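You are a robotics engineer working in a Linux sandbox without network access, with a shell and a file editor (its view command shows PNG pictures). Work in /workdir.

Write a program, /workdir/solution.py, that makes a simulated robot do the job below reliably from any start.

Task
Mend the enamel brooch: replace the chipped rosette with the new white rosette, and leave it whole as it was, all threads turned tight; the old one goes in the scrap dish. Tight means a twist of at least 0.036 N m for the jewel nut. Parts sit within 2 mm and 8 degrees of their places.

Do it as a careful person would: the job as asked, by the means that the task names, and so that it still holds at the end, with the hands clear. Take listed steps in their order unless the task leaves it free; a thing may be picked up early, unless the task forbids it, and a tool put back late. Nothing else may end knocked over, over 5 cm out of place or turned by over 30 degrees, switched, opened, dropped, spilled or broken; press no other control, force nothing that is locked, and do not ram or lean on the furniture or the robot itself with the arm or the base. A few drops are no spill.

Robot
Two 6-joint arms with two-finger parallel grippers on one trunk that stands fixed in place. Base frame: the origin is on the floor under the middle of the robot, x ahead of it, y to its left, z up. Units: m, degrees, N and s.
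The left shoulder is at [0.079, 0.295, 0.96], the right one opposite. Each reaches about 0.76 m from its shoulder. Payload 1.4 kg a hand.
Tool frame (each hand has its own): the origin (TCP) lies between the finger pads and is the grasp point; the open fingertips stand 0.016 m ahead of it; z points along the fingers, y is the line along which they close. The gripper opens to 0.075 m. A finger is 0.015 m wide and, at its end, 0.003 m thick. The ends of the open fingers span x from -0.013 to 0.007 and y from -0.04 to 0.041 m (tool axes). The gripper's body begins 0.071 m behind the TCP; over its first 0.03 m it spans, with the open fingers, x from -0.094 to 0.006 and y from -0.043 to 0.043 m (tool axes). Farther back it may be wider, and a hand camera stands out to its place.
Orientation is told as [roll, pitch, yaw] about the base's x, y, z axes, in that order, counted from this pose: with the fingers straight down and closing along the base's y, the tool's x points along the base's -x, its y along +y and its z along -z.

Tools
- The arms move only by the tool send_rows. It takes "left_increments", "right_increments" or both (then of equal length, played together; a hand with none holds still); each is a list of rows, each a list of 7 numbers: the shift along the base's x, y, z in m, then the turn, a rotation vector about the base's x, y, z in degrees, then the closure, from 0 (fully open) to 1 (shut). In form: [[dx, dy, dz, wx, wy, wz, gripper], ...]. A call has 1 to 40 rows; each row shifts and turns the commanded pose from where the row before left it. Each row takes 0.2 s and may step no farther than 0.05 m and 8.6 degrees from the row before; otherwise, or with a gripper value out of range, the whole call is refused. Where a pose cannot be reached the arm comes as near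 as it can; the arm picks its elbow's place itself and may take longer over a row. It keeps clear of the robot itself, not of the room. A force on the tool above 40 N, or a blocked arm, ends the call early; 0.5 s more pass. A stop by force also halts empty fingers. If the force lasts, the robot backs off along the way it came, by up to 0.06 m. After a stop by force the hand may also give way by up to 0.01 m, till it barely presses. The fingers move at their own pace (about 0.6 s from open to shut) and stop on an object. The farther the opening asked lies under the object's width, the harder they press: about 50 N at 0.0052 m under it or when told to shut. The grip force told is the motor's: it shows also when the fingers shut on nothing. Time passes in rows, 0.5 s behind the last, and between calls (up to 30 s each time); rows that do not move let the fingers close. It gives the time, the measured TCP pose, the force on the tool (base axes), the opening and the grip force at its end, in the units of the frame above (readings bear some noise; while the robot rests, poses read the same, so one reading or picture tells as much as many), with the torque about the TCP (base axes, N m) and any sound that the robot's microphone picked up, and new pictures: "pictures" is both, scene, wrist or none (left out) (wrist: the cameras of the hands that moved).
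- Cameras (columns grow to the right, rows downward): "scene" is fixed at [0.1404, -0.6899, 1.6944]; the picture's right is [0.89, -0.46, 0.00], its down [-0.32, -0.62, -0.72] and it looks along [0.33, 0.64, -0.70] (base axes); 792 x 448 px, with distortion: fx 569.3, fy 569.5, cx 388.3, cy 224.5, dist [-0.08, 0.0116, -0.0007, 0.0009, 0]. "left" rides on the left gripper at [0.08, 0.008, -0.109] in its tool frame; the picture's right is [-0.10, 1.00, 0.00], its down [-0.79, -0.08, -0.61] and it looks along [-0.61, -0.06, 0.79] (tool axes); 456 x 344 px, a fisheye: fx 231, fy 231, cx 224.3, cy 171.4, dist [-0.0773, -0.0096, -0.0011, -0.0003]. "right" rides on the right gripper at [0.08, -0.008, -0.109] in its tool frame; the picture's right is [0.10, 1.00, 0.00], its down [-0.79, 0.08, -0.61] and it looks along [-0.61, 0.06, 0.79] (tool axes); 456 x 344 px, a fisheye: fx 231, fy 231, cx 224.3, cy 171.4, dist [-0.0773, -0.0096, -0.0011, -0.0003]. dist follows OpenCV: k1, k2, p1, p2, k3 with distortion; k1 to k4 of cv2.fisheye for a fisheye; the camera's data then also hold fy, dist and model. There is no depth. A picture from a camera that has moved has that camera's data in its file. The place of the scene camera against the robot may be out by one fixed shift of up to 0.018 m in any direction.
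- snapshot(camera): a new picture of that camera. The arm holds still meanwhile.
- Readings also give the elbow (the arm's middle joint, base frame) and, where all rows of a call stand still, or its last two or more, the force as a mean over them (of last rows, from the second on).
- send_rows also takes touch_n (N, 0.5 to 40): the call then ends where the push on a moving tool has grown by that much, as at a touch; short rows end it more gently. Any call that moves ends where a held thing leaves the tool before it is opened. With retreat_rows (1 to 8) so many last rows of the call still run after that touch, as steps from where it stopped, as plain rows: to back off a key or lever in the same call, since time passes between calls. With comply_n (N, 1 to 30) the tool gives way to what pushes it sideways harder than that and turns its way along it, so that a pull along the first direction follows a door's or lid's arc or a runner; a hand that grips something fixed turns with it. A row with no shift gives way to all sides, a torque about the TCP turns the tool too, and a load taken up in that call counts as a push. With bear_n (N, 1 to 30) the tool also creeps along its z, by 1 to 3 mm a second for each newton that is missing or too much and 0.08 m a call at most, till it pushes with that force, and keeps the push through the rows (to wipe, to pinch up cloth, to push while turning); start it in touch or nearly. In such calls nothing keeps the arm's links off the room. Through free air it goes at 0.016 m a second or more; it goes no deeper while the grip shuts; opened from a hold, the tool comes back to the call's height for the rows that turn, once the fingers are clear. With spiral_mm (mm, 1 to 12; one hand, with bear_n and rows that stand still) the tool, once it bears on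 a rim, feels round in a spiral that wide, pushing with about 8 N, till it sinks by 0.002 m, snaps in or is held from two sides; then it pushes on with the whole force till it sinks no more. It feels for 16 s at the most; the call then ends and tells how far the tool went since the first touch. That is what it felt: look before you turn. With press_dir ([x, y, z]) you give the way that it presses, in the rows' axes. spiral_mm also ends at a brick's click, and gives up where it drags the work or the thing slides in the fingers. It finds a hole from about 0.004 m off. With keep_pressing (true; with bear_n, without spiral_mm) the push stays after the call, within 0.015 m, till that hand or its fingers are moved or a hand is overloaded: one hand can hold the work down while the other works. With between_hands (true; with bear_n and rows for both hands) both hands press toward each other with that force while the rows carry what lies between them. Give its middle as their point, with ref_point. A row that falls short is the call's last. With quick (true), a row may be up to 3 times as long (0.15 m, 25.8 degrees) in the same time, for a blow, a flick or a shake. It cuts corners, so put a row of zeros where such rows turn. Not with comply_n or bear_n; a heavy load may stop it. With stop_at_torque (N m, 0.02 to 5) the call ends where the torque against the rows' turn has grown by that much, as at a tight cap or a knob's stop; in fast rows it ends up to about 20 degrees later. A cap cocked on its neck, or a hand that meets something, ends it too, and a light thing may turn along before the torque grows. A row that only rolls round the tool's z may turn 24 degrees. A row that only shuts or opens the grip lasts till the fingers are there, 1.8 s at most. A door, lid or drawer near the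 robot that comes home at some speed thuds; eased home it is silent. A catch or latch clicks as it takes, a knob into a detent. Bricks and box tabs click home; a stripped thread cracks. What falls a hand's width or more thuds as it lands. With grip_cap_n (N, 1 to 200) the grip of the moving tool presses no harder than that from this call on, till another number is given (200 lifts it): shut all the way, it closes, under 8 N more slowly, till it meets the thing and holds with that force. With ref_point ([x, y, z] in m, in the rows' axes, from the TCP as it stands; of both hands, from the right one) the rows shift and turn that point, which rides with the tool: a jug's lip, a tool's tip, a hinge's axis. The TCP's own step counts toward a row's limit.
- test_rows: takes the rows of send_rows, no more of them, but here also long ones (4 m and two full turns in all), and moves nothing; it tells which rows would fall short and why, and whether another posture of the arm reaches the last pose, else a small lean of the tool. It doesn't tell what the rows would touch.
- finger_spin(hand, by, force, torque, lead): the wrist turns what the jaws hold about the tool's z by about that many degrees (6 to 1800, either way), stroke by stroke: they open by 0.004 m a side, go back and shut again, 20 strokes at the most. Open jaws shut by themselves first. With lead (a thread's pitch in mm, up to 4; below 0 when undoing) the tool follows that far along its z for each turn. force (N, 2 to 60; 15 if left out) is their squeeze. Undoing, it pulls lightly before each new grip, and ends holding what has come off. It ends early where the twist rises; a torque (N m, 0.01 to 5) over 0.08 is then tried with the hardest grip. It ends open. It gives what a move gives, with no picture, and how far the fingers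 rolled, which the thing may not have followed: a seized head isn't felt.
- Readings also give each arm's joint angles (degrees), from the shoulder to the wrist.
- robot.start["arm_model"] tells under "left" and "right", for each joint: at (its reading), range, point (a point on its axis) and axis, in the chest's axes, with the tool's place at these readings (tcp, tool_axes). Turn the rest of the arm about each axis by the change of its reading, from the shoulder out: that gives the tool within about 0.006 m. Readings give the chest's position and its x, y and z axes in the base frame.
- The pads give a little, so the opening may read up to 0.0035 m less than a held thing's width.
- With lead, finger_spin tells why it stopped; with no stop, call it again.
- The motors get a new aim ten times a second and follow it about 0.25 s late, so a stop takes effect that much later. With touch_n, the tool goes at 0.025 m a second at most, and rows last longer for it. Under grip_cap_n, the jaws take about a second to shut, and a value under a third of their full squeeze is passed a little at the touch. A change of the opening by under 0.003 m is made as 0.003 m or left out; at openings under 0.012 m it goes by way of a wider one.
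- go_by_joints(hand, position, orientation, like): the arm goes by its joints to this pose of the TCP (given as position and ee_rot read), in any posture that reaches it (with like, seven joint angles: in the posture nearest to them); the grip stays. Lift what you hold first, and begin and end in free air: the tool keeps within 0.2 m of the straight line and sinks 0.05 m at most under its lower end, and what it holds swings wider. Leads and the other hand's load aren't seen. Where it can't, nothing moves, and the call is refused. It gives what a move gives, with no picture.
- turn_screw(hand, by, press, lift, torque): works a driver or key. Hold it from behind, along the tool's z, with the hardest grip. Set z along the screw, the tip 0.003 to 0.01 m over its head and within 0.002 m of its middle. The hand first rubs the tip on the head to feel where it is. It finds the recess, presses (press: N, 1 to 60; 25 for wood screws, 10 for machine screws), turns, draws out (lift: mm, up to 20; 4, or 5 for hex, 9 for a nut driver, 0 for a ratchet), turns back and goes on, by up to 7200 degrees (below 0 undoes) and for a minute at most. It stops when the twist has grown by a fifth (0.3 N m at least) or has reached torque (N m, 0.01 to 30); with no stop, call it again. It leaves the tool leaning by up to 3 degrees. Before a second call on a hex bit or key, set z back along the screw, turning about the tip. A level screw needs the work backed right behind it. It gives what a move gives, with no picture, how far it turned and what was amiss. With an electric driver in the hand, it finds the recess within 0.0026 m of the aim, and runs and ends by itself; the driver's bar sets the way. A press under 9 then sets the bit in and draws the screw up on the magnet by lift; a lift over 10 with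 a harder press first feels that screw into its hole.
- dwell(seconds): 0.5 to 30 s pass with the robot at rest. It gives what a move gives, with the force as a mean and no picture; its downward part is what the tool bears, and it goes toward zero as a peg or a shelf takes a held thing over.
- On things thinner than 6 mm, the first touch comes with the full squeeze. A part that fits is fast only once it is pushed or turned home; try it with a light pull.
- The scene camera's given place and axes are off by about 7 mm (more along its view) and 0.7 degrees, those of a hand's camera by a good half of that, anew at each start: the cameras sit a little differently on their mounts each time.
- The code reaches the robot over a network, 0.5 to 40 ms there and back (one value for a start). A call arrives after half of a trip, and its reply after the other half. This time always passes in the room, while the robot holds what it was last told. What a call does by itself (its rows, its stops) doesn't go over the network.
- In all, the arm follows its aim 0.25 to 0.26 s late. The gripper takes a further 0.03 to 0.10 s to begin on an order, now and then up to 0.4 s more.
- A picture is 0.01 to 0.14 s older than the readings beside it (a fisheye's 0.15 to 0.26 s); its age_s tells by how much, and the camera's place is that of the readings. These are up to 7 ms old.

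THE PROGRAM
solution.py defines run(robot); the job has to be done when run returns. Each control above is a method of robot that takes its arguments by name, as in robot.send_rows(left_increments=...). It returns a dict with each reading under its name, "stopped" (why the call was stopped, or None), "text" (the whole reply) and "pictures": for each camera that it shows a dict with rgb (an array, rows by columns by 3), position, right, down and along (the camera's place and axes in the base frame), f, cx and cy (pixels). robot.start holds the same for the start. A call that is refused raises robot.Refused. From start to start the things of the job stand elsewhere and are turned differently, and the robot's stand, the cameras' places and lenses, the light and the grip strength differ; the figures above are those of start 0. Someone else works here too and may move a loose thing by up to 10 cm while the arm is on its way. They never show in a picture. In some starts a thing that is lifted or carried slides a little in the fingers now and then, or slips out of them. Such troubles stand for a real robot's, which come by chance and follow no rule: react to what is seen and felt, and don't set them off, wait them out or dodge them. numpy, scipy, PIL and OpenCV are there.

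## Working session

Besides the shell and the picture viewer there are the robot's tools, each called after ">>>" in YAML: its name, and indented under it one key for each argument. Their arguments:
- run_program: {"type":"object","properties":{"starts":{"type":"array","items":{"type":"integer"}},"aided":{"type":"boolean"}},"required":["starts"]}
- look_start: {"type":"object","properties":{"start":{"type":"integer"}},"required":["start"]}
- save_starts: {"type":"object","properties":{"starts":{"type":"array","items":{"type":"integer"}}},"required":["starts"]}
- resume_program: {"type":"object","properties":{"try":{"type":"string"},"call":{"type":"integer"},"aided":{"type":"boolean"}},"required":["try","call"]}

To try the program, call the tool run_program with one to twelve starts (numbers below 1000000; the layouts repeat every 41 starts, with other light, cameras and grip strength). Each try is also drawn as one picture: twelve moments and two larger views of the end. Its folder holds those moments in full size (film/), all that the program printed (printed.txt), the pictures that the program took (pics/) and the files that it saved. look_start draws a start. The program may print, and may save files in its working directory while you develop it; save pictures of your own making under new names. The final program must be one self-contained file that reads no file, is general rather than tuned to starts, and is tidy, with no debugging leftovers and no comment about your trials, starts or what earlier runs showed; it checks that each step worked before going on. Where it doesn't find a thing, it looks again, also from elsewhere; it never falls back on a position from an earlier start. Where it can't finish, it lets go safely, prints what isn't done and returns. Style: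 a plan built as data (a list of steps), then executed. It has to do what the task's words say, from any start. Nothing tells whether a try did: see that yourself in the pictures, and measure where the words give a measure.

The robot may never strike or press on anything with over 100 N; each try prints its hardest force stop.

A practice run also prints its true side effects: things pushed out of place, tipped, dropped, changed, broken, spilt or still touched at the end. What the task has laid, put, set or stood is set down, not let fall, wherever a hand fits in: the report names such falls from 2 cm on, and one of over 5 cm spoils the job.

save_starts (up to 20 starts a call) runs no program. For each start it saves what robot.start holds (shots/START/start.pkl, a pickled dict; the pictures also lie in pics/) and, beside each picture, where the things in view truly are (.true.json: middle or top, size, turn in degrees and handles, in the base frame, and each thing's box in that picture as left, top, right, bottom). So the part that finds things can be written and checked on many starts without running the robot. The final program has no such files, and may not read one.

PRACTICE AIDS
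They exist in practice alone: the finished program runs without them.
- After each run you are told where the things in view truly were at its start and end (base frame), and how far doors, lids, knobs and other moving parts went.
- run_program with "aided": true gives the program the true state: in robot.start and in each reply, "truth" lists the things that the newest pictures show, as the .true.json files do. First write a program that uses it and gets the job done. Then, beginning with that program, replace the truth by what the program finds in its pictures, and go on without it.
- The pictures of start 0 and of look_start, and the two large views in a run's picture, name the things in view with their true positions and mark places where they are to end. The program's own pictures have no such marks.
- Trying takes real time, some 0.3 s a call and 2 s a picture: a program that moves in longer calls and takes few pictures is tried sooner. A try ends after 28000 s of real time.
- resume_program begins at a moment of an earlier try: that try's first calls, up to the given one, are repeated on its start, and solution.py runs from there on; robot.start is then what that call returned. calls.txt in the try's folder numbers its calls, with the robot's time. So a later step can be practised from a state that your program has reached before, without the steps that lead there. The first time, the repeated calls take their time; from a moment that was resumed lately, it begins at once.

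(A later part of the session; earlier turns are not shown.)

```bash
cd /workdir && ./build.sh && wc -l src/*.py && cat src/a_base.py src/b_pic.py
```

```text
   89 src/a_base.py
  171 src/b_pic.py
  133 src/c_board.py
  363 src/d_arm.py
  172 src/e_parts.py
  853 src/f_job.py
   95 src/z_dev.py
 1876 total
"""Mend the enamel brooch: swap the chipped rosette for the new one and screw the jewel nut tight.

The arm's readings are too coarse for a 3 mm post, so all places are given in the frame of the
brooch board (origin on the mat under the post, x away from the robot, z up), and the hand camera
measures the hand against that board. Lengths are in metres, angles in degrees.
"""
from contextlib import suppress
from itertools import product

import cv2
import numpy as np
from scipy.spatial.transform import Rotation


class Trouble(Exception):
    """A step could not be done."""


class Setback(Trouble):
    """Something went wrong that a new attempt at the step may mend."""


class Stopped(Setback):
    """The robot ended a move early."""


# ---------------------------------------------------------------- rigid motions

UP = np.array([0., 0., 1.])
FINGERS_DOWN = np.diag([-1., 1., -1.])


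def pose(R=np.eye(3), p=(0, 0, 0)):
    T = np.eye(4)
    T[:3, :3], T[:3, 3] = R, p
    return T


def inv(T):
    return pose(T[:3, :3].T, -T[:3, :3].T @ T[:3, 3])


def apply(T, points):
    return np.asarray(points) @ T[:3, :3].T + T[:3, 3]


def shift(x=0., y=0., z=0.):
    return pose(p=(x, y, z))


def turn(axis, degrees):
    return pose(Rotation.from_euler(axis, degrees, degrees=True).as_matrix())


def rotvec(R):
    return Rotation.from_matrix(R[:3, :3]).as_rotvec()


def twist(d):
    """The small motion [shift, rotation vector in radians] as a pose."""
    return pose(Rotation.from_rotvec(d[3:]).as_matrix(), d[:3])


def untwist(T):
    return np.r_[T[:3, 3], rotvec(T)]


def wrap(angle, period=360.):
    return (angle + period / 2) % period - period / 2


def yaw_of(T):
    return np.degrees(np.arctan2(T[1, 0] - T[0, 1], T[0, 0] + T[1, 1]))


def tilt_of(T):
    return np.degrees(np.arccos(np.clip(T[2, 2], -1, 1)))


def unit(v):
    return v / (np.linalg.norm(v, axis=-1, keepdims=True) + 1e-12)


def ring(angles):
    """Level unit vectors at these angles (radians)."""
    angles = np.asarray(angles, float)
    return np.stack([np.cos(angles), np.sin(angles), 0 * angles], -1)


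# ---------------------------------------------------------------- pictures

class Picture:
    """A picture of a fisheye hand camera. `camera` is its pose in the board's frame, once known."""

    def __init__(self, data, opening):
        self.rgb = data["rgb"].astype(np.float32)
        self.focal = np.array([data["f"], data.get("fy", data["f"])])
        self.middle = np.array([data["cx"], data["cy"]])
        self.dist = np.asarray(data["dist"], float)
        self.opening = opening
        self.camera = None
        self.hidden = np.zeros(self.rgb.shape[:2], bool)      # by the hand
        self.covered = self.hidden                            # the board, by the things on it

    def _bend(self, t):
        k, t2 = self.dist, t * t
        return 1 + t2 * (k[0] + t2 * (k[1] + t2 * (k[2] + t2 * k[3])))

    def project(self, camera, points):
        c = apply(inv(camera), points)
        r = np.hypot(c[..., 0], c[..., 1]) + 1e-12
        t = np.arctan2(r, c[..., 2])
        bent = np.where(t < 1.5, t * self._bend(t), 9.)
        return c[..., :2] * (bent / r)[..., None] * self.focal + self.middle

    def rays(self, pixels):
        m = (np.asarray(pixels, float) - self.middle) / self.focal
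        d = np.hypot(m[..., 0], m[..., 1]) + 1e-12
        t = d
        for _ in range(12):
            t = np.minimum(d / self._bend(t), 1.5)
        return np.concatenate([m * (np.sin(t) / d)[..., None], np.cos(t)[..., None]], -1)

    def on_plane(self, camera, rays, z=0.):
        d = rays @ camera[:3, :3].T
        return camera[:2, 3] + d[..., :2] * ((camera[2, 3] - z) / np.maximum(-d[..., 2], 1e-3))[..., None]

    def sample(self, image, pixels, how=cv2.INTER_CUBIC):
        pixels = np.asarray(pixels, np.float32)
        return cv2.remap(image, pixels[..., 0], pixels[..., 1], how)

    def shows(self, pixels, covered=False):
        size = np.array(self.hidden.shape[::-1])
        ij = np.clip(np.round(pixels).astype(int), 0, size - 1)
        return ~(self.hidden | covered)[ij[..., 1], ij[..., 0]]

    def outline(self, camera, points):
        """Mask of the pixels that the convex body with these corners covers."""
        t = np.linspace(0, 1, 4)[:, None, None, None]
        points = (points[None, :, None] * t + points[None, None, :] * (1 - t)).reshape(-1, 3)
        mask = np.zeros(self.hidden.shape, np.uint8)
        hull = cv2.convexHull(np.round(self.project(camera, points)).astype(np.int32))
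        return cv2.fillConvexPoly(mask, hull, 1) > 0

    def hide_hand(self, mount, margin):
        """Marks the gripper and the dark rim of the lens as showing nothing of the scene."""
        v, u = np.indices(self.hidden.shape)
        mask = np.hypot(u - self.middle[0], v - self.middle[1]) > .98 * self.focal[0]
        mask |= v > self.project(mount, np.array([.008, 0, -.062]))[1]
        for side in (1, -1):
            for body in FINGER_BODIES:
                mask |= self.outline(mount, (body + [0, self.opening / 2, 0]) * [1, side, 1])
        self.hidden = grow(mask, margin)
        self.hidden[:4] = self.hidden[-4:] = self.hidden[:, :4] = self.hidden[:, -4:] = True

    def edge_normals(self, camera, points, outward, along):
        """Where these edge points lie in the picture, and the picture's direction across each edge."""
        uv = self.project(camera, points)
        n = unit((self.project(camera, points + 1e-4 * along) - uv)[:, ::-1] * [1, -1])
        side = ((self.project(camera, points + 1e-4 * outward) - uv) * n).sum(1)
        return uv, n * np.where(side < 0, -1, 1)[:, None]

    def slopes(self, image, uv, n, reach):
        """The image's rise across each edge, at half-pixel steps up to `reach` pixels to either side."""
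        s = np.arange(-reach - 1.5, reach + 1.51, .5)
        across, along = n[:, None] * s[None, :, None], n[:, ::-1] * [1, -1]
        profile = sum(self.sample(image, (uv + k * along)[:, None] + across) for k in (-.8, 0, .8)) / 3
        return s[2:-2], profile[:, 4:] - profile[:, :-4]

    def jacobian(self, camera, points, n):
        """How far the points move along n (pixels) when the camera is moved by a small twist."""
        uv = self.project(camera, points)
        g = np.stack([((self.project(camera, points + 1e-6 * e) - uv) * n).sum(1) for e in np.eye(3)], 1) / 1e-6
        return -np.hstack([g, np.cross(points, g)])

    def balance(self, grey_points):
        """Takes out the colour cast and evens the brightness, by points that are known to be grey."""
        pixels = self.project(self.camera, grey_points)
        pixels = pixels[self.shows(pixels, self.covered)]
        if len(pixels) > 10:
            grey = np.median(self.sample(self.rgb, pixels[None])[0], 0)
            self.rgb = self.rgb * (np.sqrt(100 * grey.mean()) / grey).astype(np.float32)

    def warmth(self):
        """Near 0 for what is grey or white, over 0.2 for wood and gold."""
        soft = cv2.GaussianBlur(self.rgb, (0, 0), .8)
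        return (soft[..., 0] - soft[..., 2]) / (soft[..., 0] + soft[..., 2] + 10)


def grow(mask, pixels):
    kernel = cv2.getStructuringElement(cv2.MORPH_ELLIPSE, (2 * pixels + 1,) * 2)
    return cv2.dilate(mask.astype(np.uint8), kernel) > 0


def peaks(steps, slopes):
    """Place and height of the steepest rise in each row; the height is 0 where there is no peak."""
    rows, k = np.arange(len(slopes)), np.argmax(slopes[:, 1:-1], 1) + 1
    a, b, c = slopes[rows, k - 1], slopes[rows, k], slopes[rows, k + 1]
    place = steps[k] + .25 * np.clip((a - c) / np.minimum(a - 2 * b + c, -1e-6), -2, 2)
    return place, np.where((b >= a) & (b >= c), b, 0)


def robust_step(A, r, weights, scale, prior, pull):
    """Solves A x = r without heeding outliers, against the prior (x + pull)' prior (x + pull)."""
    x = np.zeros(A.shape[1])
    for _ in range(6):
        w = weights / (1 + ((r - A @ x) / scale) ** 2)
        H = A.T @ (A * w[:, None])
        x = np.linalg.solve(H + prior, A.T @ (w * r) - prior @ pull)
    return x, H


# ---------------------------------------------------------------- the camera's place on the hand

# One finger in the tool's frame, with y counted from its gripping face.
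FINGER_BODIES = [
    np.array([[.0065, 0, .0154], [.0065, .003, .0154], [-.006, 0, .0154], [.0055, .0078, -.010],
              [.0055, 0, -.010], [-.027, 0, -.010]]),
    np.array([[.0055, .0078, -.010], [.0055, 0, -.010], [-.027, 0, -.010], [.0055, .034, -.072],
              [.0055, 0, -.072], [-.09, 0, -.072]])]


def finger_edges(opening):
    """Points on the outline of both fingers, with the outward and the lengthwise direction."""
    z, t = np.linspace(.0124, -.0306, 22), np.linspace(0, 1, 16)
    back = np.c_[0 * z + .0055, np.interp(z, [-.0306, -.0102, .0124], [.01607, .0076, .00358]), z]
    face = np.c_[-.0065 - .03 * t, np.interp(t, [0, .35, 1], [-.0002, -.0003, .0008]), .0139 - .036 * t]
    points = np.vstack([back, face, [.0064, .0013, .0154]]) + [0, opening / 2, 0]
    outward = np.repeat([[0, 1., 0], [0, -1, 0], [1, 0, 0]], [22, 16, 1], 0)
    along = np.repeat([[0, .3, -1], [-.6, 0, -.72], [0, 1, 0]], [22, 16, 1], 0)
    return [np.vstack([a, a * [1, -1, 1]]) for a in (points, outward, along)]


def calibrate_mount(pictures, nominal):
    """The camera's pose in the tool's frame, from the outline of the fingers, and its uncertainty."""
    def contrast(picture, mount, reach):
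        points, outward, along = finger_edges(picture.opening)
        uv, n = picture.edge_normals(mount, points, outward, along)
        steps, slopes = picture.slopes(picture.rgb, uv, n, reach)
        return picture.jacobian(mount, points, n), steps, np.linalg.norm(slopes, axis=2)

    line = np.arange(-.013, .0131, .001)
    shifts = np.stack(np.meshgrid(line, line, line), -1).reshape(-1, 3)
    score = -.5 * (shifts ** 2).sum(1) / .0035 ** 2
    for picture in pictures:
        A, steps, slopes = contrast(picture, nominal, 22)
        edge = np.tanh(slopes / 25) - np.tanh(np.roll(slopes, 6, 1) / 25)
        k = np.clip(np.round((shifts @ A[:, :3].T - steps[0]) * 2).astype(int), 0, len(steps) - 1)
        score += edge[np.arange(len(A)), k].sum(1)
    mount = shift(*shifts[np.argmax(score)]) @ nominal
    prior = np.diag([1 / .0035 ** 2] * 3 + [1 / .005 ** 2] * 3) * .5 ** 2
    for reach, scale in ((4, 1.5), (3, .8), (2, .5), (2, .3), (2, .3)):
        found = [contrast(picture, mount, reach) for picture in pictures]
        r, height = np.hstack([peaks(steps, slopes) for _, steps, slopes in found])
        weights = (height > 9) * height ** 2 / (height ** 2 + 25 ** 2)
        x, H = robust_step(np.vstack([f[0] for f in found]), r, weights, scale, prior, untwist(mount @ inv(nominal)))
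        mount = twist(x) @ mount
    return mount, .5 * np.sqrt(np.trace(np.linalg.inv(H + prior)[:3, :3]))
```

```bash
cd /workdir && cat src/c_board.py src/d_arm.py
```

```text
# ---------------------------------------------------------------- the board

MAT = np.array([.104, .244])            # half sizes of the grey mat
BOARD = np.array([.1093, .2497])        # half sizes of the wooden board under it
MAT_THICKNESS = .0013
PEGS = np.array([[-.04, .17], [.05, .095], [.05, .17], [-.04, .095]])
PEG_RADIUS, PEG_HEIGHT = .012, .008
BLOCK, BLOCK_HEIGHT = .024, .024        # half size and height of the block that holds the brooch
MAT_POINTS = np.array([[x, y, 0] for x in np.linspace(-.09, .09, 7) for y in np.linspace(-.22, .22, 15)])
BENCH_HEIGHTS = (.76, .72, .80, .68, .84)

# Colour mixes in which the edges of the mat, the board, a peg and the block are clean steps.
EDGE_MIXES = np.array([[1, 0, -.55], [0, -1, 0], [1, 0, -1], [1, 0, -1]], np.float32)
EDGE_WEIGHTS = np.array([1, 1, 2, 1.5])
EDGE_BLUR = np.array([-.45, .3, .2, .1])    # pixels by which blur shifts these edges


def board_edges(eye):
    """Points on the board's edges as seen from `eye`: place, rising side, direction and kind."""
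    found = []

    def line(a, b, rising, kind, count):
        t = (np.arange(count)[:, None] + .5) / count
        a, b = np.array(a, float), np.array(b, float)
        found.append((a + t * (b - a), np.tile(rising, (count, 1)), np.tile(unit(b - a), (count, 1)), [kind] * count))

    for s in (1, -1):
        for (x, y), kind in ((MAT, 0), (BOARD, 1)):
            for a, b, rising, count in (((s * x, -y), (s * x, y), (s, 0), 80), ((-x, s * y), (x, s * y), (0, s), 34)):
                beyond = np.dot(eye[:2] - a, rising) > 0
                if not (kind and beyond):
                    z = -MAT_THICKNESS * (kind or beyond)
                    line((*a, z), (*b, z), (*rising, 0), kind, count)
        if s * eye[0] > .06:
            line((s * BLOCK, -.022, 0), (s * BLOCK, .022, 0), (-s, 0, 0), 3, 20)
        if s * eye[1] > .06:
            line((-.022, s * BLOCK, 0), (.022, s * BLOCK, 0), (0, -s, 0), 3, 20)
    for peg in PEGS:
        away = np.arctan2(peg[1] - eye[1], peg[0] - eye[0])
        for angles, z in ((np.linspace(-1.4, 1.4, 16), PEG_HEIGHT), (np.pi + np.linspace(-1.3, 1.3, 6), 0)):
            u = ring(away + angles)
            found.append((np.r_[peg, z] + PEG_RADIUS * u, -u, np.cross(UP, u), [2] * len(u)))
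    return [np.concatenate(column) for column in zip(*found)]


def track_board(picture, camera, guess, spread):
    """Refines the camera's pose on the board's edges, given a guess and its covariance.

    Returns the pose, its information matrix and the share of the edge points that agree with it.
    """
    images = [picture.rgb @ mix for mix in EDGE_MIXES]
    noise = .6
    prior = np.linalg.inv(spread) * noise ** 2
    for reach, scale in ((7, 3), (5, 1.5), (3, 1), (2, .6), (2, .35), (1.5, .25)):
        points, rising, along, kind = board_edges(camera[:3, 3])
        uv, n = picture.edge_normals(camera, points, rising, along)
        seen = picture.shows(uv, picture.covered) & ((kind != 1) | (reach < 4))
        r, height = np.zeros((2, len(uv)))
        for k in np.unique(kind[seen]):
            these = seen & (kind == k)
            r[these], height[these] = peaks(*picture.slopes(images[k], uv[these], n[these], reach))
        r -= EDGE_BLUR[kind]
        good = height > np.where(kind == 3, 8, 12)
        if good.sum() < 25:
            return guess, np.zeros((6, 6)), 0.
        A = picture.jacobian(camera, points[good], n[good])
        x, H = robust_step(A, r[good], EDGE_WEIGHTS[kind[good]], scale, prior, untwist(camera @ inv(guess)))
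        camera = twist(x) @ camera
    agree = np.zeros(len(uv), bool)
    agree[good] = np.abs(r[good] - A @ x) < .7
    on_pegs = agree[seen & (kind == 2)]
    return camera, H / noise ** 2, min(agree[seen].mean(), on_pegs.mean() + .2 if len(on_pegs) > 15 else 1)


def pull_to_mat(picture, guess, start):
    """Draws a rough camera pose (`start` metres off) onto the mat's border and the pegs."""
    warmth = cv2.GaussianBlur(np.clip(picture.warmth(), 0, .28), (0, 0), .7)
    border = (warmth < .14) & grow(warmth >= .14, 1) & ~picture.hidden
    uv = np.argwhere(border)[:, ::-1].astype(float)
    n = unit(np.stack([cv2.Sobel(warmth, cv2.CV_32F, *d)[border] for d in ((1, 0), (0, 1))], 1))
    rays, beside = picture.rays(uv), picture.rays(uv + n)
    sides, half = np.array([[-1., 0], [1, 0], [0, -1], [0, 1]]), np.repeat(MAT, 2)
    at_eye = np.eye(6)
    at_eye[:3, 3:] = -np.cross(np.eye(3), guess[:3, 3]).T
    prior = at_eye.T @ np.diag([1 / .02 ** 2] * 3 + [1 / .08 ** 2] * 3) @ at_eye
    camera = guess
    for tolerance in np.geomspace(start, .002, 10):
        at = picture.on_plane(camera, rays)
        step = picture.on_plane(camera, beside) - at
        facing, k = unit(step), np.argmax(step @ sides.T, 1)
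        rising = sides[k]
        off = (at * rising).sum(1) - half[k]
        good = ((facing * rising).sum(1) > .9) & (np.abs(off) < 2 * tolerance)
        good &= (np.abs(at) < MAT + 2 * tolerance).all(1) & (np.linalg.norm(step, axis=1) < .008)
        points = np.c_[at - off[:, None] * rising, 0 * off]
        radial = picture.on_plane(camera, rays, PEG_HEIGHT / 2)[:, None] - PEGS[:3]
        miss = np.linalg.norm(radial + unit(facing)[:, None] * PEG_RADIUS, axis=2)
        j = np.argmin(miss, 1)
        on_peg = (miss.min(1) < 2 * tolerance + .003) & ~good
        points[on_peg] = np.c_[PEGS[j] - facing * PEG_RADIUS, 0 * off + PEG_HEIGHT / 2][on_peg]
        rising = np.where(on_peg[:, None], facing, rising)
        off = np.where(on_peg, np.maximum(miss.min(1) - .002, 0), off)
        good |= on_peg
        if good.sum() < 30:
            break
        rising = np.c_[rising, 0 * off][good]
        q, across = picture.edge_normals(camera, points[good], rising, np.cross(UP, rising))
        A, w = picture.jacobian(camera, points[good], across), 1 / (1 + (off[good] / tolerance) ** 2) ** 2
        r = ((uv[good] - q) * across).sum(1)
        x, _ = robust_step(A, r, w, 1e3, prior * (tolerance / .001) ** 2, untwist(camera @ inv(guess)))
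        camera = twist(x) @ camera
    return camera


def board_guesses(picture, camera):
    """Likely poses of the board in the frame in which the camera's pose is given, the best first."""
    cell, band = .006, .024
    grey = np.where(picture.warmth() < .14, 1., -1.).astype(np.float32) * ~picture.hidden
    x, y = np.meshgrid(np.arange(-.1, 1.1, cell), np.arange(-.8, .8, cell), indexing="ij")
    u = np.stack(np.meshgrid(*[np.arange(-50, 51) * cell] * 2, indexing="ij"), -1)
    found = []
    for height in BENCH_HEIGHTS:
        top = picture.sample(grey, picture.project(camera, np.stack([x, y, 0 * x + height], -1)), cv2.INTER_LINEAR)
        for yaw in range(-90, 90, 5):
            outside = (np.abs(u @ turn("z", yaw)[:2, :2]) - MAT).max(-1)
            template = np.select([outside < -band, outside < 0, outside < band], [.3, 1, -1.3], 0).astype(np.float32)
            score = cv2.filter2D(top, -1, template, borderType=cv2.BORDER_CONSTANT)
            best = np.unravel_index(np.argmax(score), score.shape)
            found.append((score[best] * (1 - abs(height - BENCH_HEIGHTS[0])), x[best], y[best], height, yaw))
    found.sort(reverse=True)
    return [shift(*f[1:4]) @ turn("z", f[4] + flip) for f in found[:6] for flip in (0, 180)]


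# ---------------------------------------------------------------- one arm

JOINTS = [0, 1, 3, 4, 5, 6]                             # the third of the seven readings is no joint
FRICTION = np.array([.45, 1.45, .8, .85, .85, .75])     # how far a joint trails its command
PULSE = np.array([.75, 2.3, 1.3, 1.15, 1.45, 1.15])     # the short push that just moves a joint
SCATTER = np.array([.07, .16, .25, .14, .06, .07])      # how far such a push may miss
BACKLASH = np.array([.15, .06, .06, .06, .08, .06])     # play between a motor and its link
STRAIGHT_ELBOW = 13.7                                   # the elbow's reading when the arm is stretched out
TIP = np.array([0., 0., .016])                          # between the fingertips, in the tool's frame
OPENING = .075


def grip_pose(point, yaw, lean=0.):
    """The tool's pose with its fingertips about `point`, leaning toward the camera's side."""
    return shift(*point) @ turn("z", yaw) @ turn("y", -lean) @ pose(FINGERS_DOWN) @ shift(*-TIP)


def hand_yaw(tool):
    return yaw_of(tool @ pose(FINGERS_DOWN))


class Arm:
    """Moves one arm by its joints against their friction, and tracks where it truly is on the board."""

    def __init__(self, robot, side):
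        self.robot, self.side = robot, side
        start, model = robot.start, robot.start["arm_model"][side]
        chest = pose(np.array(start["chest axes"]).T, start["chest position"])
        self.zero, self.limits = np.array(model["at"])[JOINTS], np.array(model["range"], float)[JOINTS]
        self.limits += np.array([[5, -5], [5, -5], [16, -5], [3, -3], [4, -4], [4, -4]])
        self.pivots = apply(chest, np.array(model["point"])[JOINTS])
        self.axes = unit(np.array(model["axis"])[JOINTS] @ chest[:3, :3].T)
        self.home = chest @ pose(Rotation.from_matrix(np.array(model["tool_axes"]).T).as_matrix(), model["tcp"])
        self.q = self.read_joints(start)
        self.reading, self.command, self.closure = start, self.q.copy(), 0.
        self.unsent = np.zeros(6)                       # what is left over, as rows count in four decimals
        self.pulse, self.friction = PULSE, FRICTION     # both are learnt as the arm moves
        self.bias = np.zeros(6)                         # command less angle at which a joint is at rest
        self.base = np.eye(4)                           # the robot's base in the board's frame
        self.offset, self.play = np.zeros((2, 6))       # true joint angle less its reading
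        self.doubt = None                               # covariance of base, offset and play
        data = start["pictures"][side]
        axes = Rotation.from_matrix(np.array([data["right"], data["down"], data["along"]]).T)
        self.nominal_mount = inv(self.forward(self.q)) @ pose(axes.as_matrix(), data["position"])
        self.mount = self.nominal_mount
        self.finger_pictures = [Picture(data, self.opening)]

    # -- kinematics

    def chain(self, q):
        """The tool's pose at these joint angles, and each joint's twist."""
        T, twists = np.eye(4), []
        for axis, pivot, angle in zip(self.axes, self.pivots, np.radians(q - self.zero)):
            a, p = T[:3, :3] @ axis, apply(T, pivot)
            twists.append([p[1] * a[2] - p[2] * a[1], p[2] * a[0] - p[0] * a[2], p[0] * a[1] - p[1] * a[0], *a])
            R = cv2.Rodrigues(axis * angle)[0]
            T = T @ pose(R, pivot - R @ pivot)
        return T @ self.home, np.array(twists).T

    def forward(self, q):
        return self.chain(q)[0]

    def rates(self, q, point):
        """Motion of a point of the tool (metres) and the tool's turn (radians), per degree of each joint."""
        T, twists = self.chain(q)
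        linear = twists[:3] + np.cross(twists[3:].T, apply(T, point)).T
        return T, np.radians(np.vstack([linear, twists[3:]]))

    def read_joints(self, reading):
        """The joint angles, made finer with the help of the tool's pose."""
        q = np.array(reading[self.side + "_joint angles"])[JOINTS]
        T, J = self.rates(q, np.zeros(3))
        R = Rotation.from_euler("xyz", reading[self.side + "_ee_rot"], degrees=True).as_matrix() @ FINGERS_DOWN
        miss = np.r_[reading[self.side + "_position"] - T[:3, 3], rotvec(R @ T[:3, :3].T)]
        w = np.repeat([1e4, 1e3], 3)
        A = np.vstack([J * w[:, None], np.eye(6) / .06])
        return q + np.linalg.lstsq(A, np.r_[miss * w, np.zeros(6)], rcond=None)[0]

    def solve(self, target, near=None):
        """Joint readings at which the tool truly has this pose on the board, or None."""
        target = inv(self.base) @ target
        q = (self.q if near is None else near) + self.offset
        q[2] = max(q[2], STRAIGHT_ELBOW + 15)
        for _ in range(25):
            T, J = self.rates(q, np.zeros(3))
            miss = np.r_[target[:3, 3] - T[:3, 3], rotvec(target @ inv(T))]
            if np.abs(miss).max() < 1e-5:
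                q = q - self.offset
                q[5] = wrap(q[5])
                return q if self.margin(q) >= 0 else None
            step = np.linalg.solve(J.T @ J + 1e-10 * np.eye(6), J.T @ miss)
            step *= min(1, 30 / np.abs(step).max())
            q = q + step * min(1, .6 * (q[2] - STRAIGHT_ELBOW) / max(-step[2], 1e-6))
        return None

    def heading(self, point):
        """The direction in which the arm stretches out to a point of the board."""
        x, y, _ = point - apply(self.base, self.pivots[0])
        return np.degrees(np.arctan2(y, x))

    def ease(self, targets):
        """How many degrees the joints keep from their limits at these poses; negative if one is out of reach."""
        q, least = self.q, np.inf
        for target in targets:
            q = self.solve(target, q)
            if q is None:
                return -1.
            least = min(least, q[2] - self.limits[2, 0], 3 * self.margin(q))
        return least

    def margin(self, q):
        return min((q - self.limits[:, 0]).min(), (self.limits[:, 1] - q).min())

    @property
    def tool(self):
        """The tool's true pose on the board."""
        return self.base @ self.forward(self.q + self.offset + self.play)

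    @property
    def tip(self):
        return apply(self.tool, TIP)

    @property
    def opening(self):
        return self.reading[self.side + "_gripper_width"]

    # -- readings and pictures

    def note(self, reading):
        """Takes in a reply of the robot: the play follows the motors, and doubt grows with the way gone."""
        q = self.read_joints(reading)
        moved, self.q, self.reading = q - self.q, q, reading
        moved = moved * (np.abs(moved) > .05)
        self.play = np.clip(self.play - moved, np.minimum(self.play, -BACKLASH), np.maximum(self.play, BACKLASH))
        if self.doubt is not None:
            kept = np.exp(-np.abs(moved) / .5)
            self.play = np.where(kept < .3, np.clip(self.play, -BACKLASH, BACKLASH), self.play)
            keep = np.r_[np.ones(12), kept]
            growth = np.r_[np.zeros(6), .002 * np.abs(moved), .15 ** 2 * (1 - kept ** 2) + .02 ** 2]
            self.doubt = self.doubt * np.outer(keep, keep) + np.diag(growth)

    def jostled(self):
        """Allows for the loose board having been shifted by the hand."""
        self.doubt = self.doubt + np.diag(np.r_[.001, .001, 0, 0, 0, .008, np.zeros(12)] ** 2)

    def snapshot(self):
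        picture = Picture(self.robot.snapshot(camera=self.side)["pictures"][self.side], self.opening)
        picture.hide_hand(self.mount, 4)
        return picture

    def camera_rates(self):
        """The camera's twist on the board per unit of base, offset and play."""
        twists = self.chain(self.q + self.offset + self.play)[1]
        turns = self.base[:3, :3] @ twists[3:]
        joints = np.radians(np.vstack([self.base[:3, :3] @ twists[:3] + np.cross(self.base[:3, 3], turns.T).T, turns]))
        return np.hstack([np.eye(6), joints, joints])

    def register(self, picture):
        """Finds the board in a picture and corrects the arm's model by it. Tells whether that worked."""
        guess, J = self.tool @ self.mount, self.camera_rates()
        spread = J @ self.doubt @ J.T + np.diag([1e-4 ** 2] * 3 + [5e-4 ** 2] * 3)
        sure = np.sqrt(np.trace(spread[3:, 3:])) < .02
        best = None
        for start in (0, .012, .03) if sure else (.03, .012):
            camera = pull_to_mat(picture, guess, start) if start else guess
            result = track_board(picture, camera, guess, spread * (4 if start else 1))
            best = result if best is None or result[2] > best[2] else best
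            if best[2] > .72:
                break
        camera, information, picture.share = best
        picture.camera = guess
        if picture.share < .55:
            return False
        prior = np.linalg.inv(self.doubt)
        gain = self.doubt @ J.T @ np.linalg.inv(spread)
        picture.jump = untwist(inv(guess @ inv(self.mount)) @ camera @ inv(self.mount))
        for _ in range(3):
            x = gain @ untwist(camera @ inv(self.tool @ self.mount))
            self.base = twist(x[:6]) @ self.base
            self.offset, self.play = self.offset + x[6:12], self.play + x[12:]
        self.doubt = np.linalg.inv(prior + J.T @ information @ J)
        picture.camera = self.tool @ self.mount
        picture.doubt = J @ self.doubt @ J.T
        return True

    def find_board(self, picture):
        """Looks for the board anywhere in the picture."""
        best = (0, None)
        for board in board_guesses(picture, self.forward(self.q) @ self.mount):
            self.start_tracking(inv(board))
            self.register(picture)
            best = max(best, (picture.share, board), key=lambda b: b[0])
            if picture.share > .8:
                return True
        self.start_tracking(inv(best[1]))
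        return self.register(picture) and picture.share > .65

    def relocate(self, picture):
        """Finds the board near where it was or, failing that, anywhere; the arm's own errors stay known."""
        known = self.base, self.offset, self.play, self.doubt
        self.doubt = self.doubt + np.diag(np.r_[.02, .02, 0, 0, 0, .1, np.zeros(12)] ** 2)
        if self.register(picture) and picture.share > .65 or self.find_board(picture):
            return True
        self.base, self.offset, self.play, self.doubt = known
        return False

    def calibrate(self):
        """Measures the camera's place on the hand again, with one more picture of the fingers."""
        self.finger_pictures.append(self.snapshot())
        self.mount, u = calibrate_mount(self.finger_pictures, self.nominal_mount)
        self.doubt = self.doubt + np.diag(np.r_[np.zeros(6), [.3] * 6, np.zeros(6)] ** 2)
        log("mount", (self.mount - self.nominal_mount)[:3, 3] * 1e3, u * 1e3)

    def start_tracking(self, base):
        self.base, self.offset, self.play = base, np.zeros(6), np.zeros(6)
        self.doubt = np.diag(np.r_[.03, .03, .03, .006, .006, .1, [2.] * 6, [.15] * 6] ** 2)

    # -- moving

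    def send(self, commands, **options):
        """Runs through these joint commands, one row each (more where a row would be too long)."""
        rows, last = [], self.forward(self.command)
        for q in commands:
            T = self.forward(q)
            step = np.r_[T[:3, 3] - last[:3, 3], np.degrees(rotvec(T @ inv(last)))]
            parts = int(max(np.linalg.norm(step[:3]) / .048, np.linalg.norm(step[3:]) / 8.4)) + 1
            for _ in range(parts):
                row = np.round(step / parts + self.unsent, 4)
                self.unsent = self.unsent + step / parts - row
                rows.append([*map(float, row), self.closure])
            last = T
        for i in range(0, len(rows), 40):
            reply = self.robot.send_rows(**{self.side + "_increments": rows[i:i + 40]}, **options)
            self.note(reply)
            if reply["stopped"] or "out of reach" in reply["text"]:
                self.command, self.unsent = self.q.copy(), np.zeros(6)
                raise Stopped(reply["stopped"] or "a move fell short")
        self.command = np.array(commands[-1], float)

    def follow(self, path, free=True, **options):
        """Moves through these joint angles, a row each, leading every joint by its friction."""
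        path, start = np.array(path), self.q
        steps = np.diff(np.vstack([start, path]), axis=0)
        commands = list(path + self.bias + np.clip(steps / .08, -1, 1) * self.friction)
        self.send(commands + [commands[-1], path[-1] + self.bias], **options)
        if free:
            lag = path[-1] - self.q
            way = np.sign(steps[-1]) * (np.abs(steps[-2:]).min(0) > .08) * (np.abs(path[-1] - start) > 1.5)
            short = .2 * np.clip(lag * way, -1, 1)
            self.friction = np.clip(self.friction + short, .4 * FRICTION, 2 * FRICTION)
            self.bias = np.clip(self.bias + short * way, -2.5, 2.5)

    def line(self, target, speed=.02, point=TIP):
        """Joint angles that take a point of the tool straight to where the target pose has it, or None."""
        start = self.base @ self.forward(self.q + self.offset)
        a, b = apply(start, point), apply(target, point)
        ahead = self.heading((a + b) / 2)
        spin = wrap(hand_yaw(target) - ahead) - wrap(hand_yaw(start) - ahead)
        rest = rotvec(inv(turn("z", spin) @ start) @ target)
        count = int(1.25 * max(np.linalg.norm(b - a) / speed, (abs(spin) + np.degrees(np.linalg.norm(rest))) / 6.5)) + 2
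        path, q = [], self.q
        for t in np.arange(1, count + 1) / count:
            t -= .1 * np.sin(2 * np.pi * t)
            R = (turn("z", t * spin) @ start @ twist(np.r_[0, 0, 0, t * rest]))[:3, :3]
            q = self.solve(pose(R, a + t * (b - a) - R @ point), q)
            if q is None:
                return None
            path.append(q)
        return path

    def go(self, target, speed=.02, free=True, point=TIP, **options):
        path = self.line(target, speed, point)
        if path is None:
            end = self.solve(target)
            if end is None:
                raise Setback("the place is out of the arm's reach")
            path = np.linspace(self.q, end, int(np.abs(end - self.q).max() / 5) + 4)[1:]
        self.follow(path, free, **options)

    def nudge(self, change, free=True, harder=0.):
        """Turns joints by small angles with one short push each. Tells which of them stuck."""
        way, start = np.sign(change), self.q
        self.send([start + self.bias + way * (self.pulse + harder) + 1.25 * change, start + self.bias + change])
        moved = self.q - start
        stuck = (way != 0) & (np.abs(moved) < np.maximum(.04, .25 * np.abs(change)))
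        if free:
            short = .35 * np.clip((change - moved) * way, -.5, .35) + .03 * stuck
            strayed = moved * (way == 0) * (np.abs(moved) > .2)
            self.pulse = np.clip(self.pulse + short, .4 * PULSE, 2 * PULSE)
            self.bias = np.clip(self.bias + short * way - .5 * strayed, -2.5, 2.5)
        return stuck

    def miss(self, target, point=TIP):
        """Shift of a point of the tool, and turn of the tool, that are still needed."""
        tool = self.tool
        return np.r_[apply(target, point) - apply(tool, point), np.degrees(rotvec(target @ inv(tool)))]

    def is_near(self, target, across, height, angle=1.5, point=TIP):
        miss = np.abs(self.miss(target, point))
        return np.hypot(*miss[:2]) < across and miss[2] < height and miss[3:].max() < angle

    def creep(self, target, across, height, angle=1., point=TIP, free=True, stride=.004, tries=6):
        """Nudges the tool to the target, a short stride up or down at a time. Gives up where it is blocked."""
        tolerance = np.array([across, across, height, angle, angle, angle])
        harder, stalls = np.zeros(6), 0
        for _ in range(tries + int(abs(self.miss(target, point)[2]) / stride * 1.5)):
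            if self.is_near(target, across, height, angle, point):
                return True
            miss = self.miss(target, point)
            miss[2] = np.clip(miss[2], -stride * (np.hypot(*miss[:2]) < across + .0015), stride)
            J = self.rates(self.q + self.offset, point)[1]
            J = np.vstack([self.base[:3, :3] @ J[:3], np.degrees(self.base[:3, :3] @ J[3:])])
            change = fewest_joints(J / tolerance[:, None], miss / tolerance)
            change *= np.abs(change) > .02
            if not change.any():
                break
            change *= min(1, 2 / np.abs(change).max())
            slack = np.clip(self.play + np.sign(change) * BACKLASH, -2 * BACKLASH, 2 * BACKLASH)
            before = self.tip[2]
            stuck = self.nudge(change + slack * (slack * change > 0), free, harder)
            if not free:
                harder = np.minimum((harder + .15 * PULSE) * stuck, .4 * PULSE)
                stalls = (stalls + 1) * (miss[2] < -height and self.tip[2] - before > .3 * miss[2])
                if stalls == 3:
                    break
        return False

    def set_opening(self, width):
        self.closure = float(np.clip(1 - width / OPENING, 0, 1))
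        if abs(width - self.opening) > .002:
            self.send([self.command] * 2)

    def shut(self, squeeze):
        self.closure = 1.
        self.send([self.command] * 4, grip_cap_n=squeeze)

    def hover(self, x, y):
        """Moves the hand at its present height to a place in the robot's own frame."""
        self.start_tracking(np.eye(4))
        self.go(grip_pose([x, y, self.tip[2]], 0, 12))

    def park(self):
        """Moves the hand out of the other arm's way."""
        self.hover(.27, 1.05 * self.pivots[0, 1])


def fewest_joints(J, miss):
    """Joint changes that cancel most of the miss; each joint used costs its own scatter."""
    best = (np.inf, None)
    for code in range(1, 64):
        used = (code >> np.arange(6)) & 1 > 0
        A = J[:, used]
        x = np.linalg.solve(A.T @ A + .3 * np.eye(A.shape[1]), A.T @ miss)
        left = np.abs(A @ x - miss)
        cost = (left ** 2 + 20 * np.maximum(left - .7, 0) ** 2).sum()
        cost += (A ** 2).sum(0) @ (SCATTER[used] ** 2 + (.15 * x) ** 2)
        if cost < best[0]:
            change = np.zeros(6)
            change[used] = x
            best = (cost, change)
    return best[1]
```

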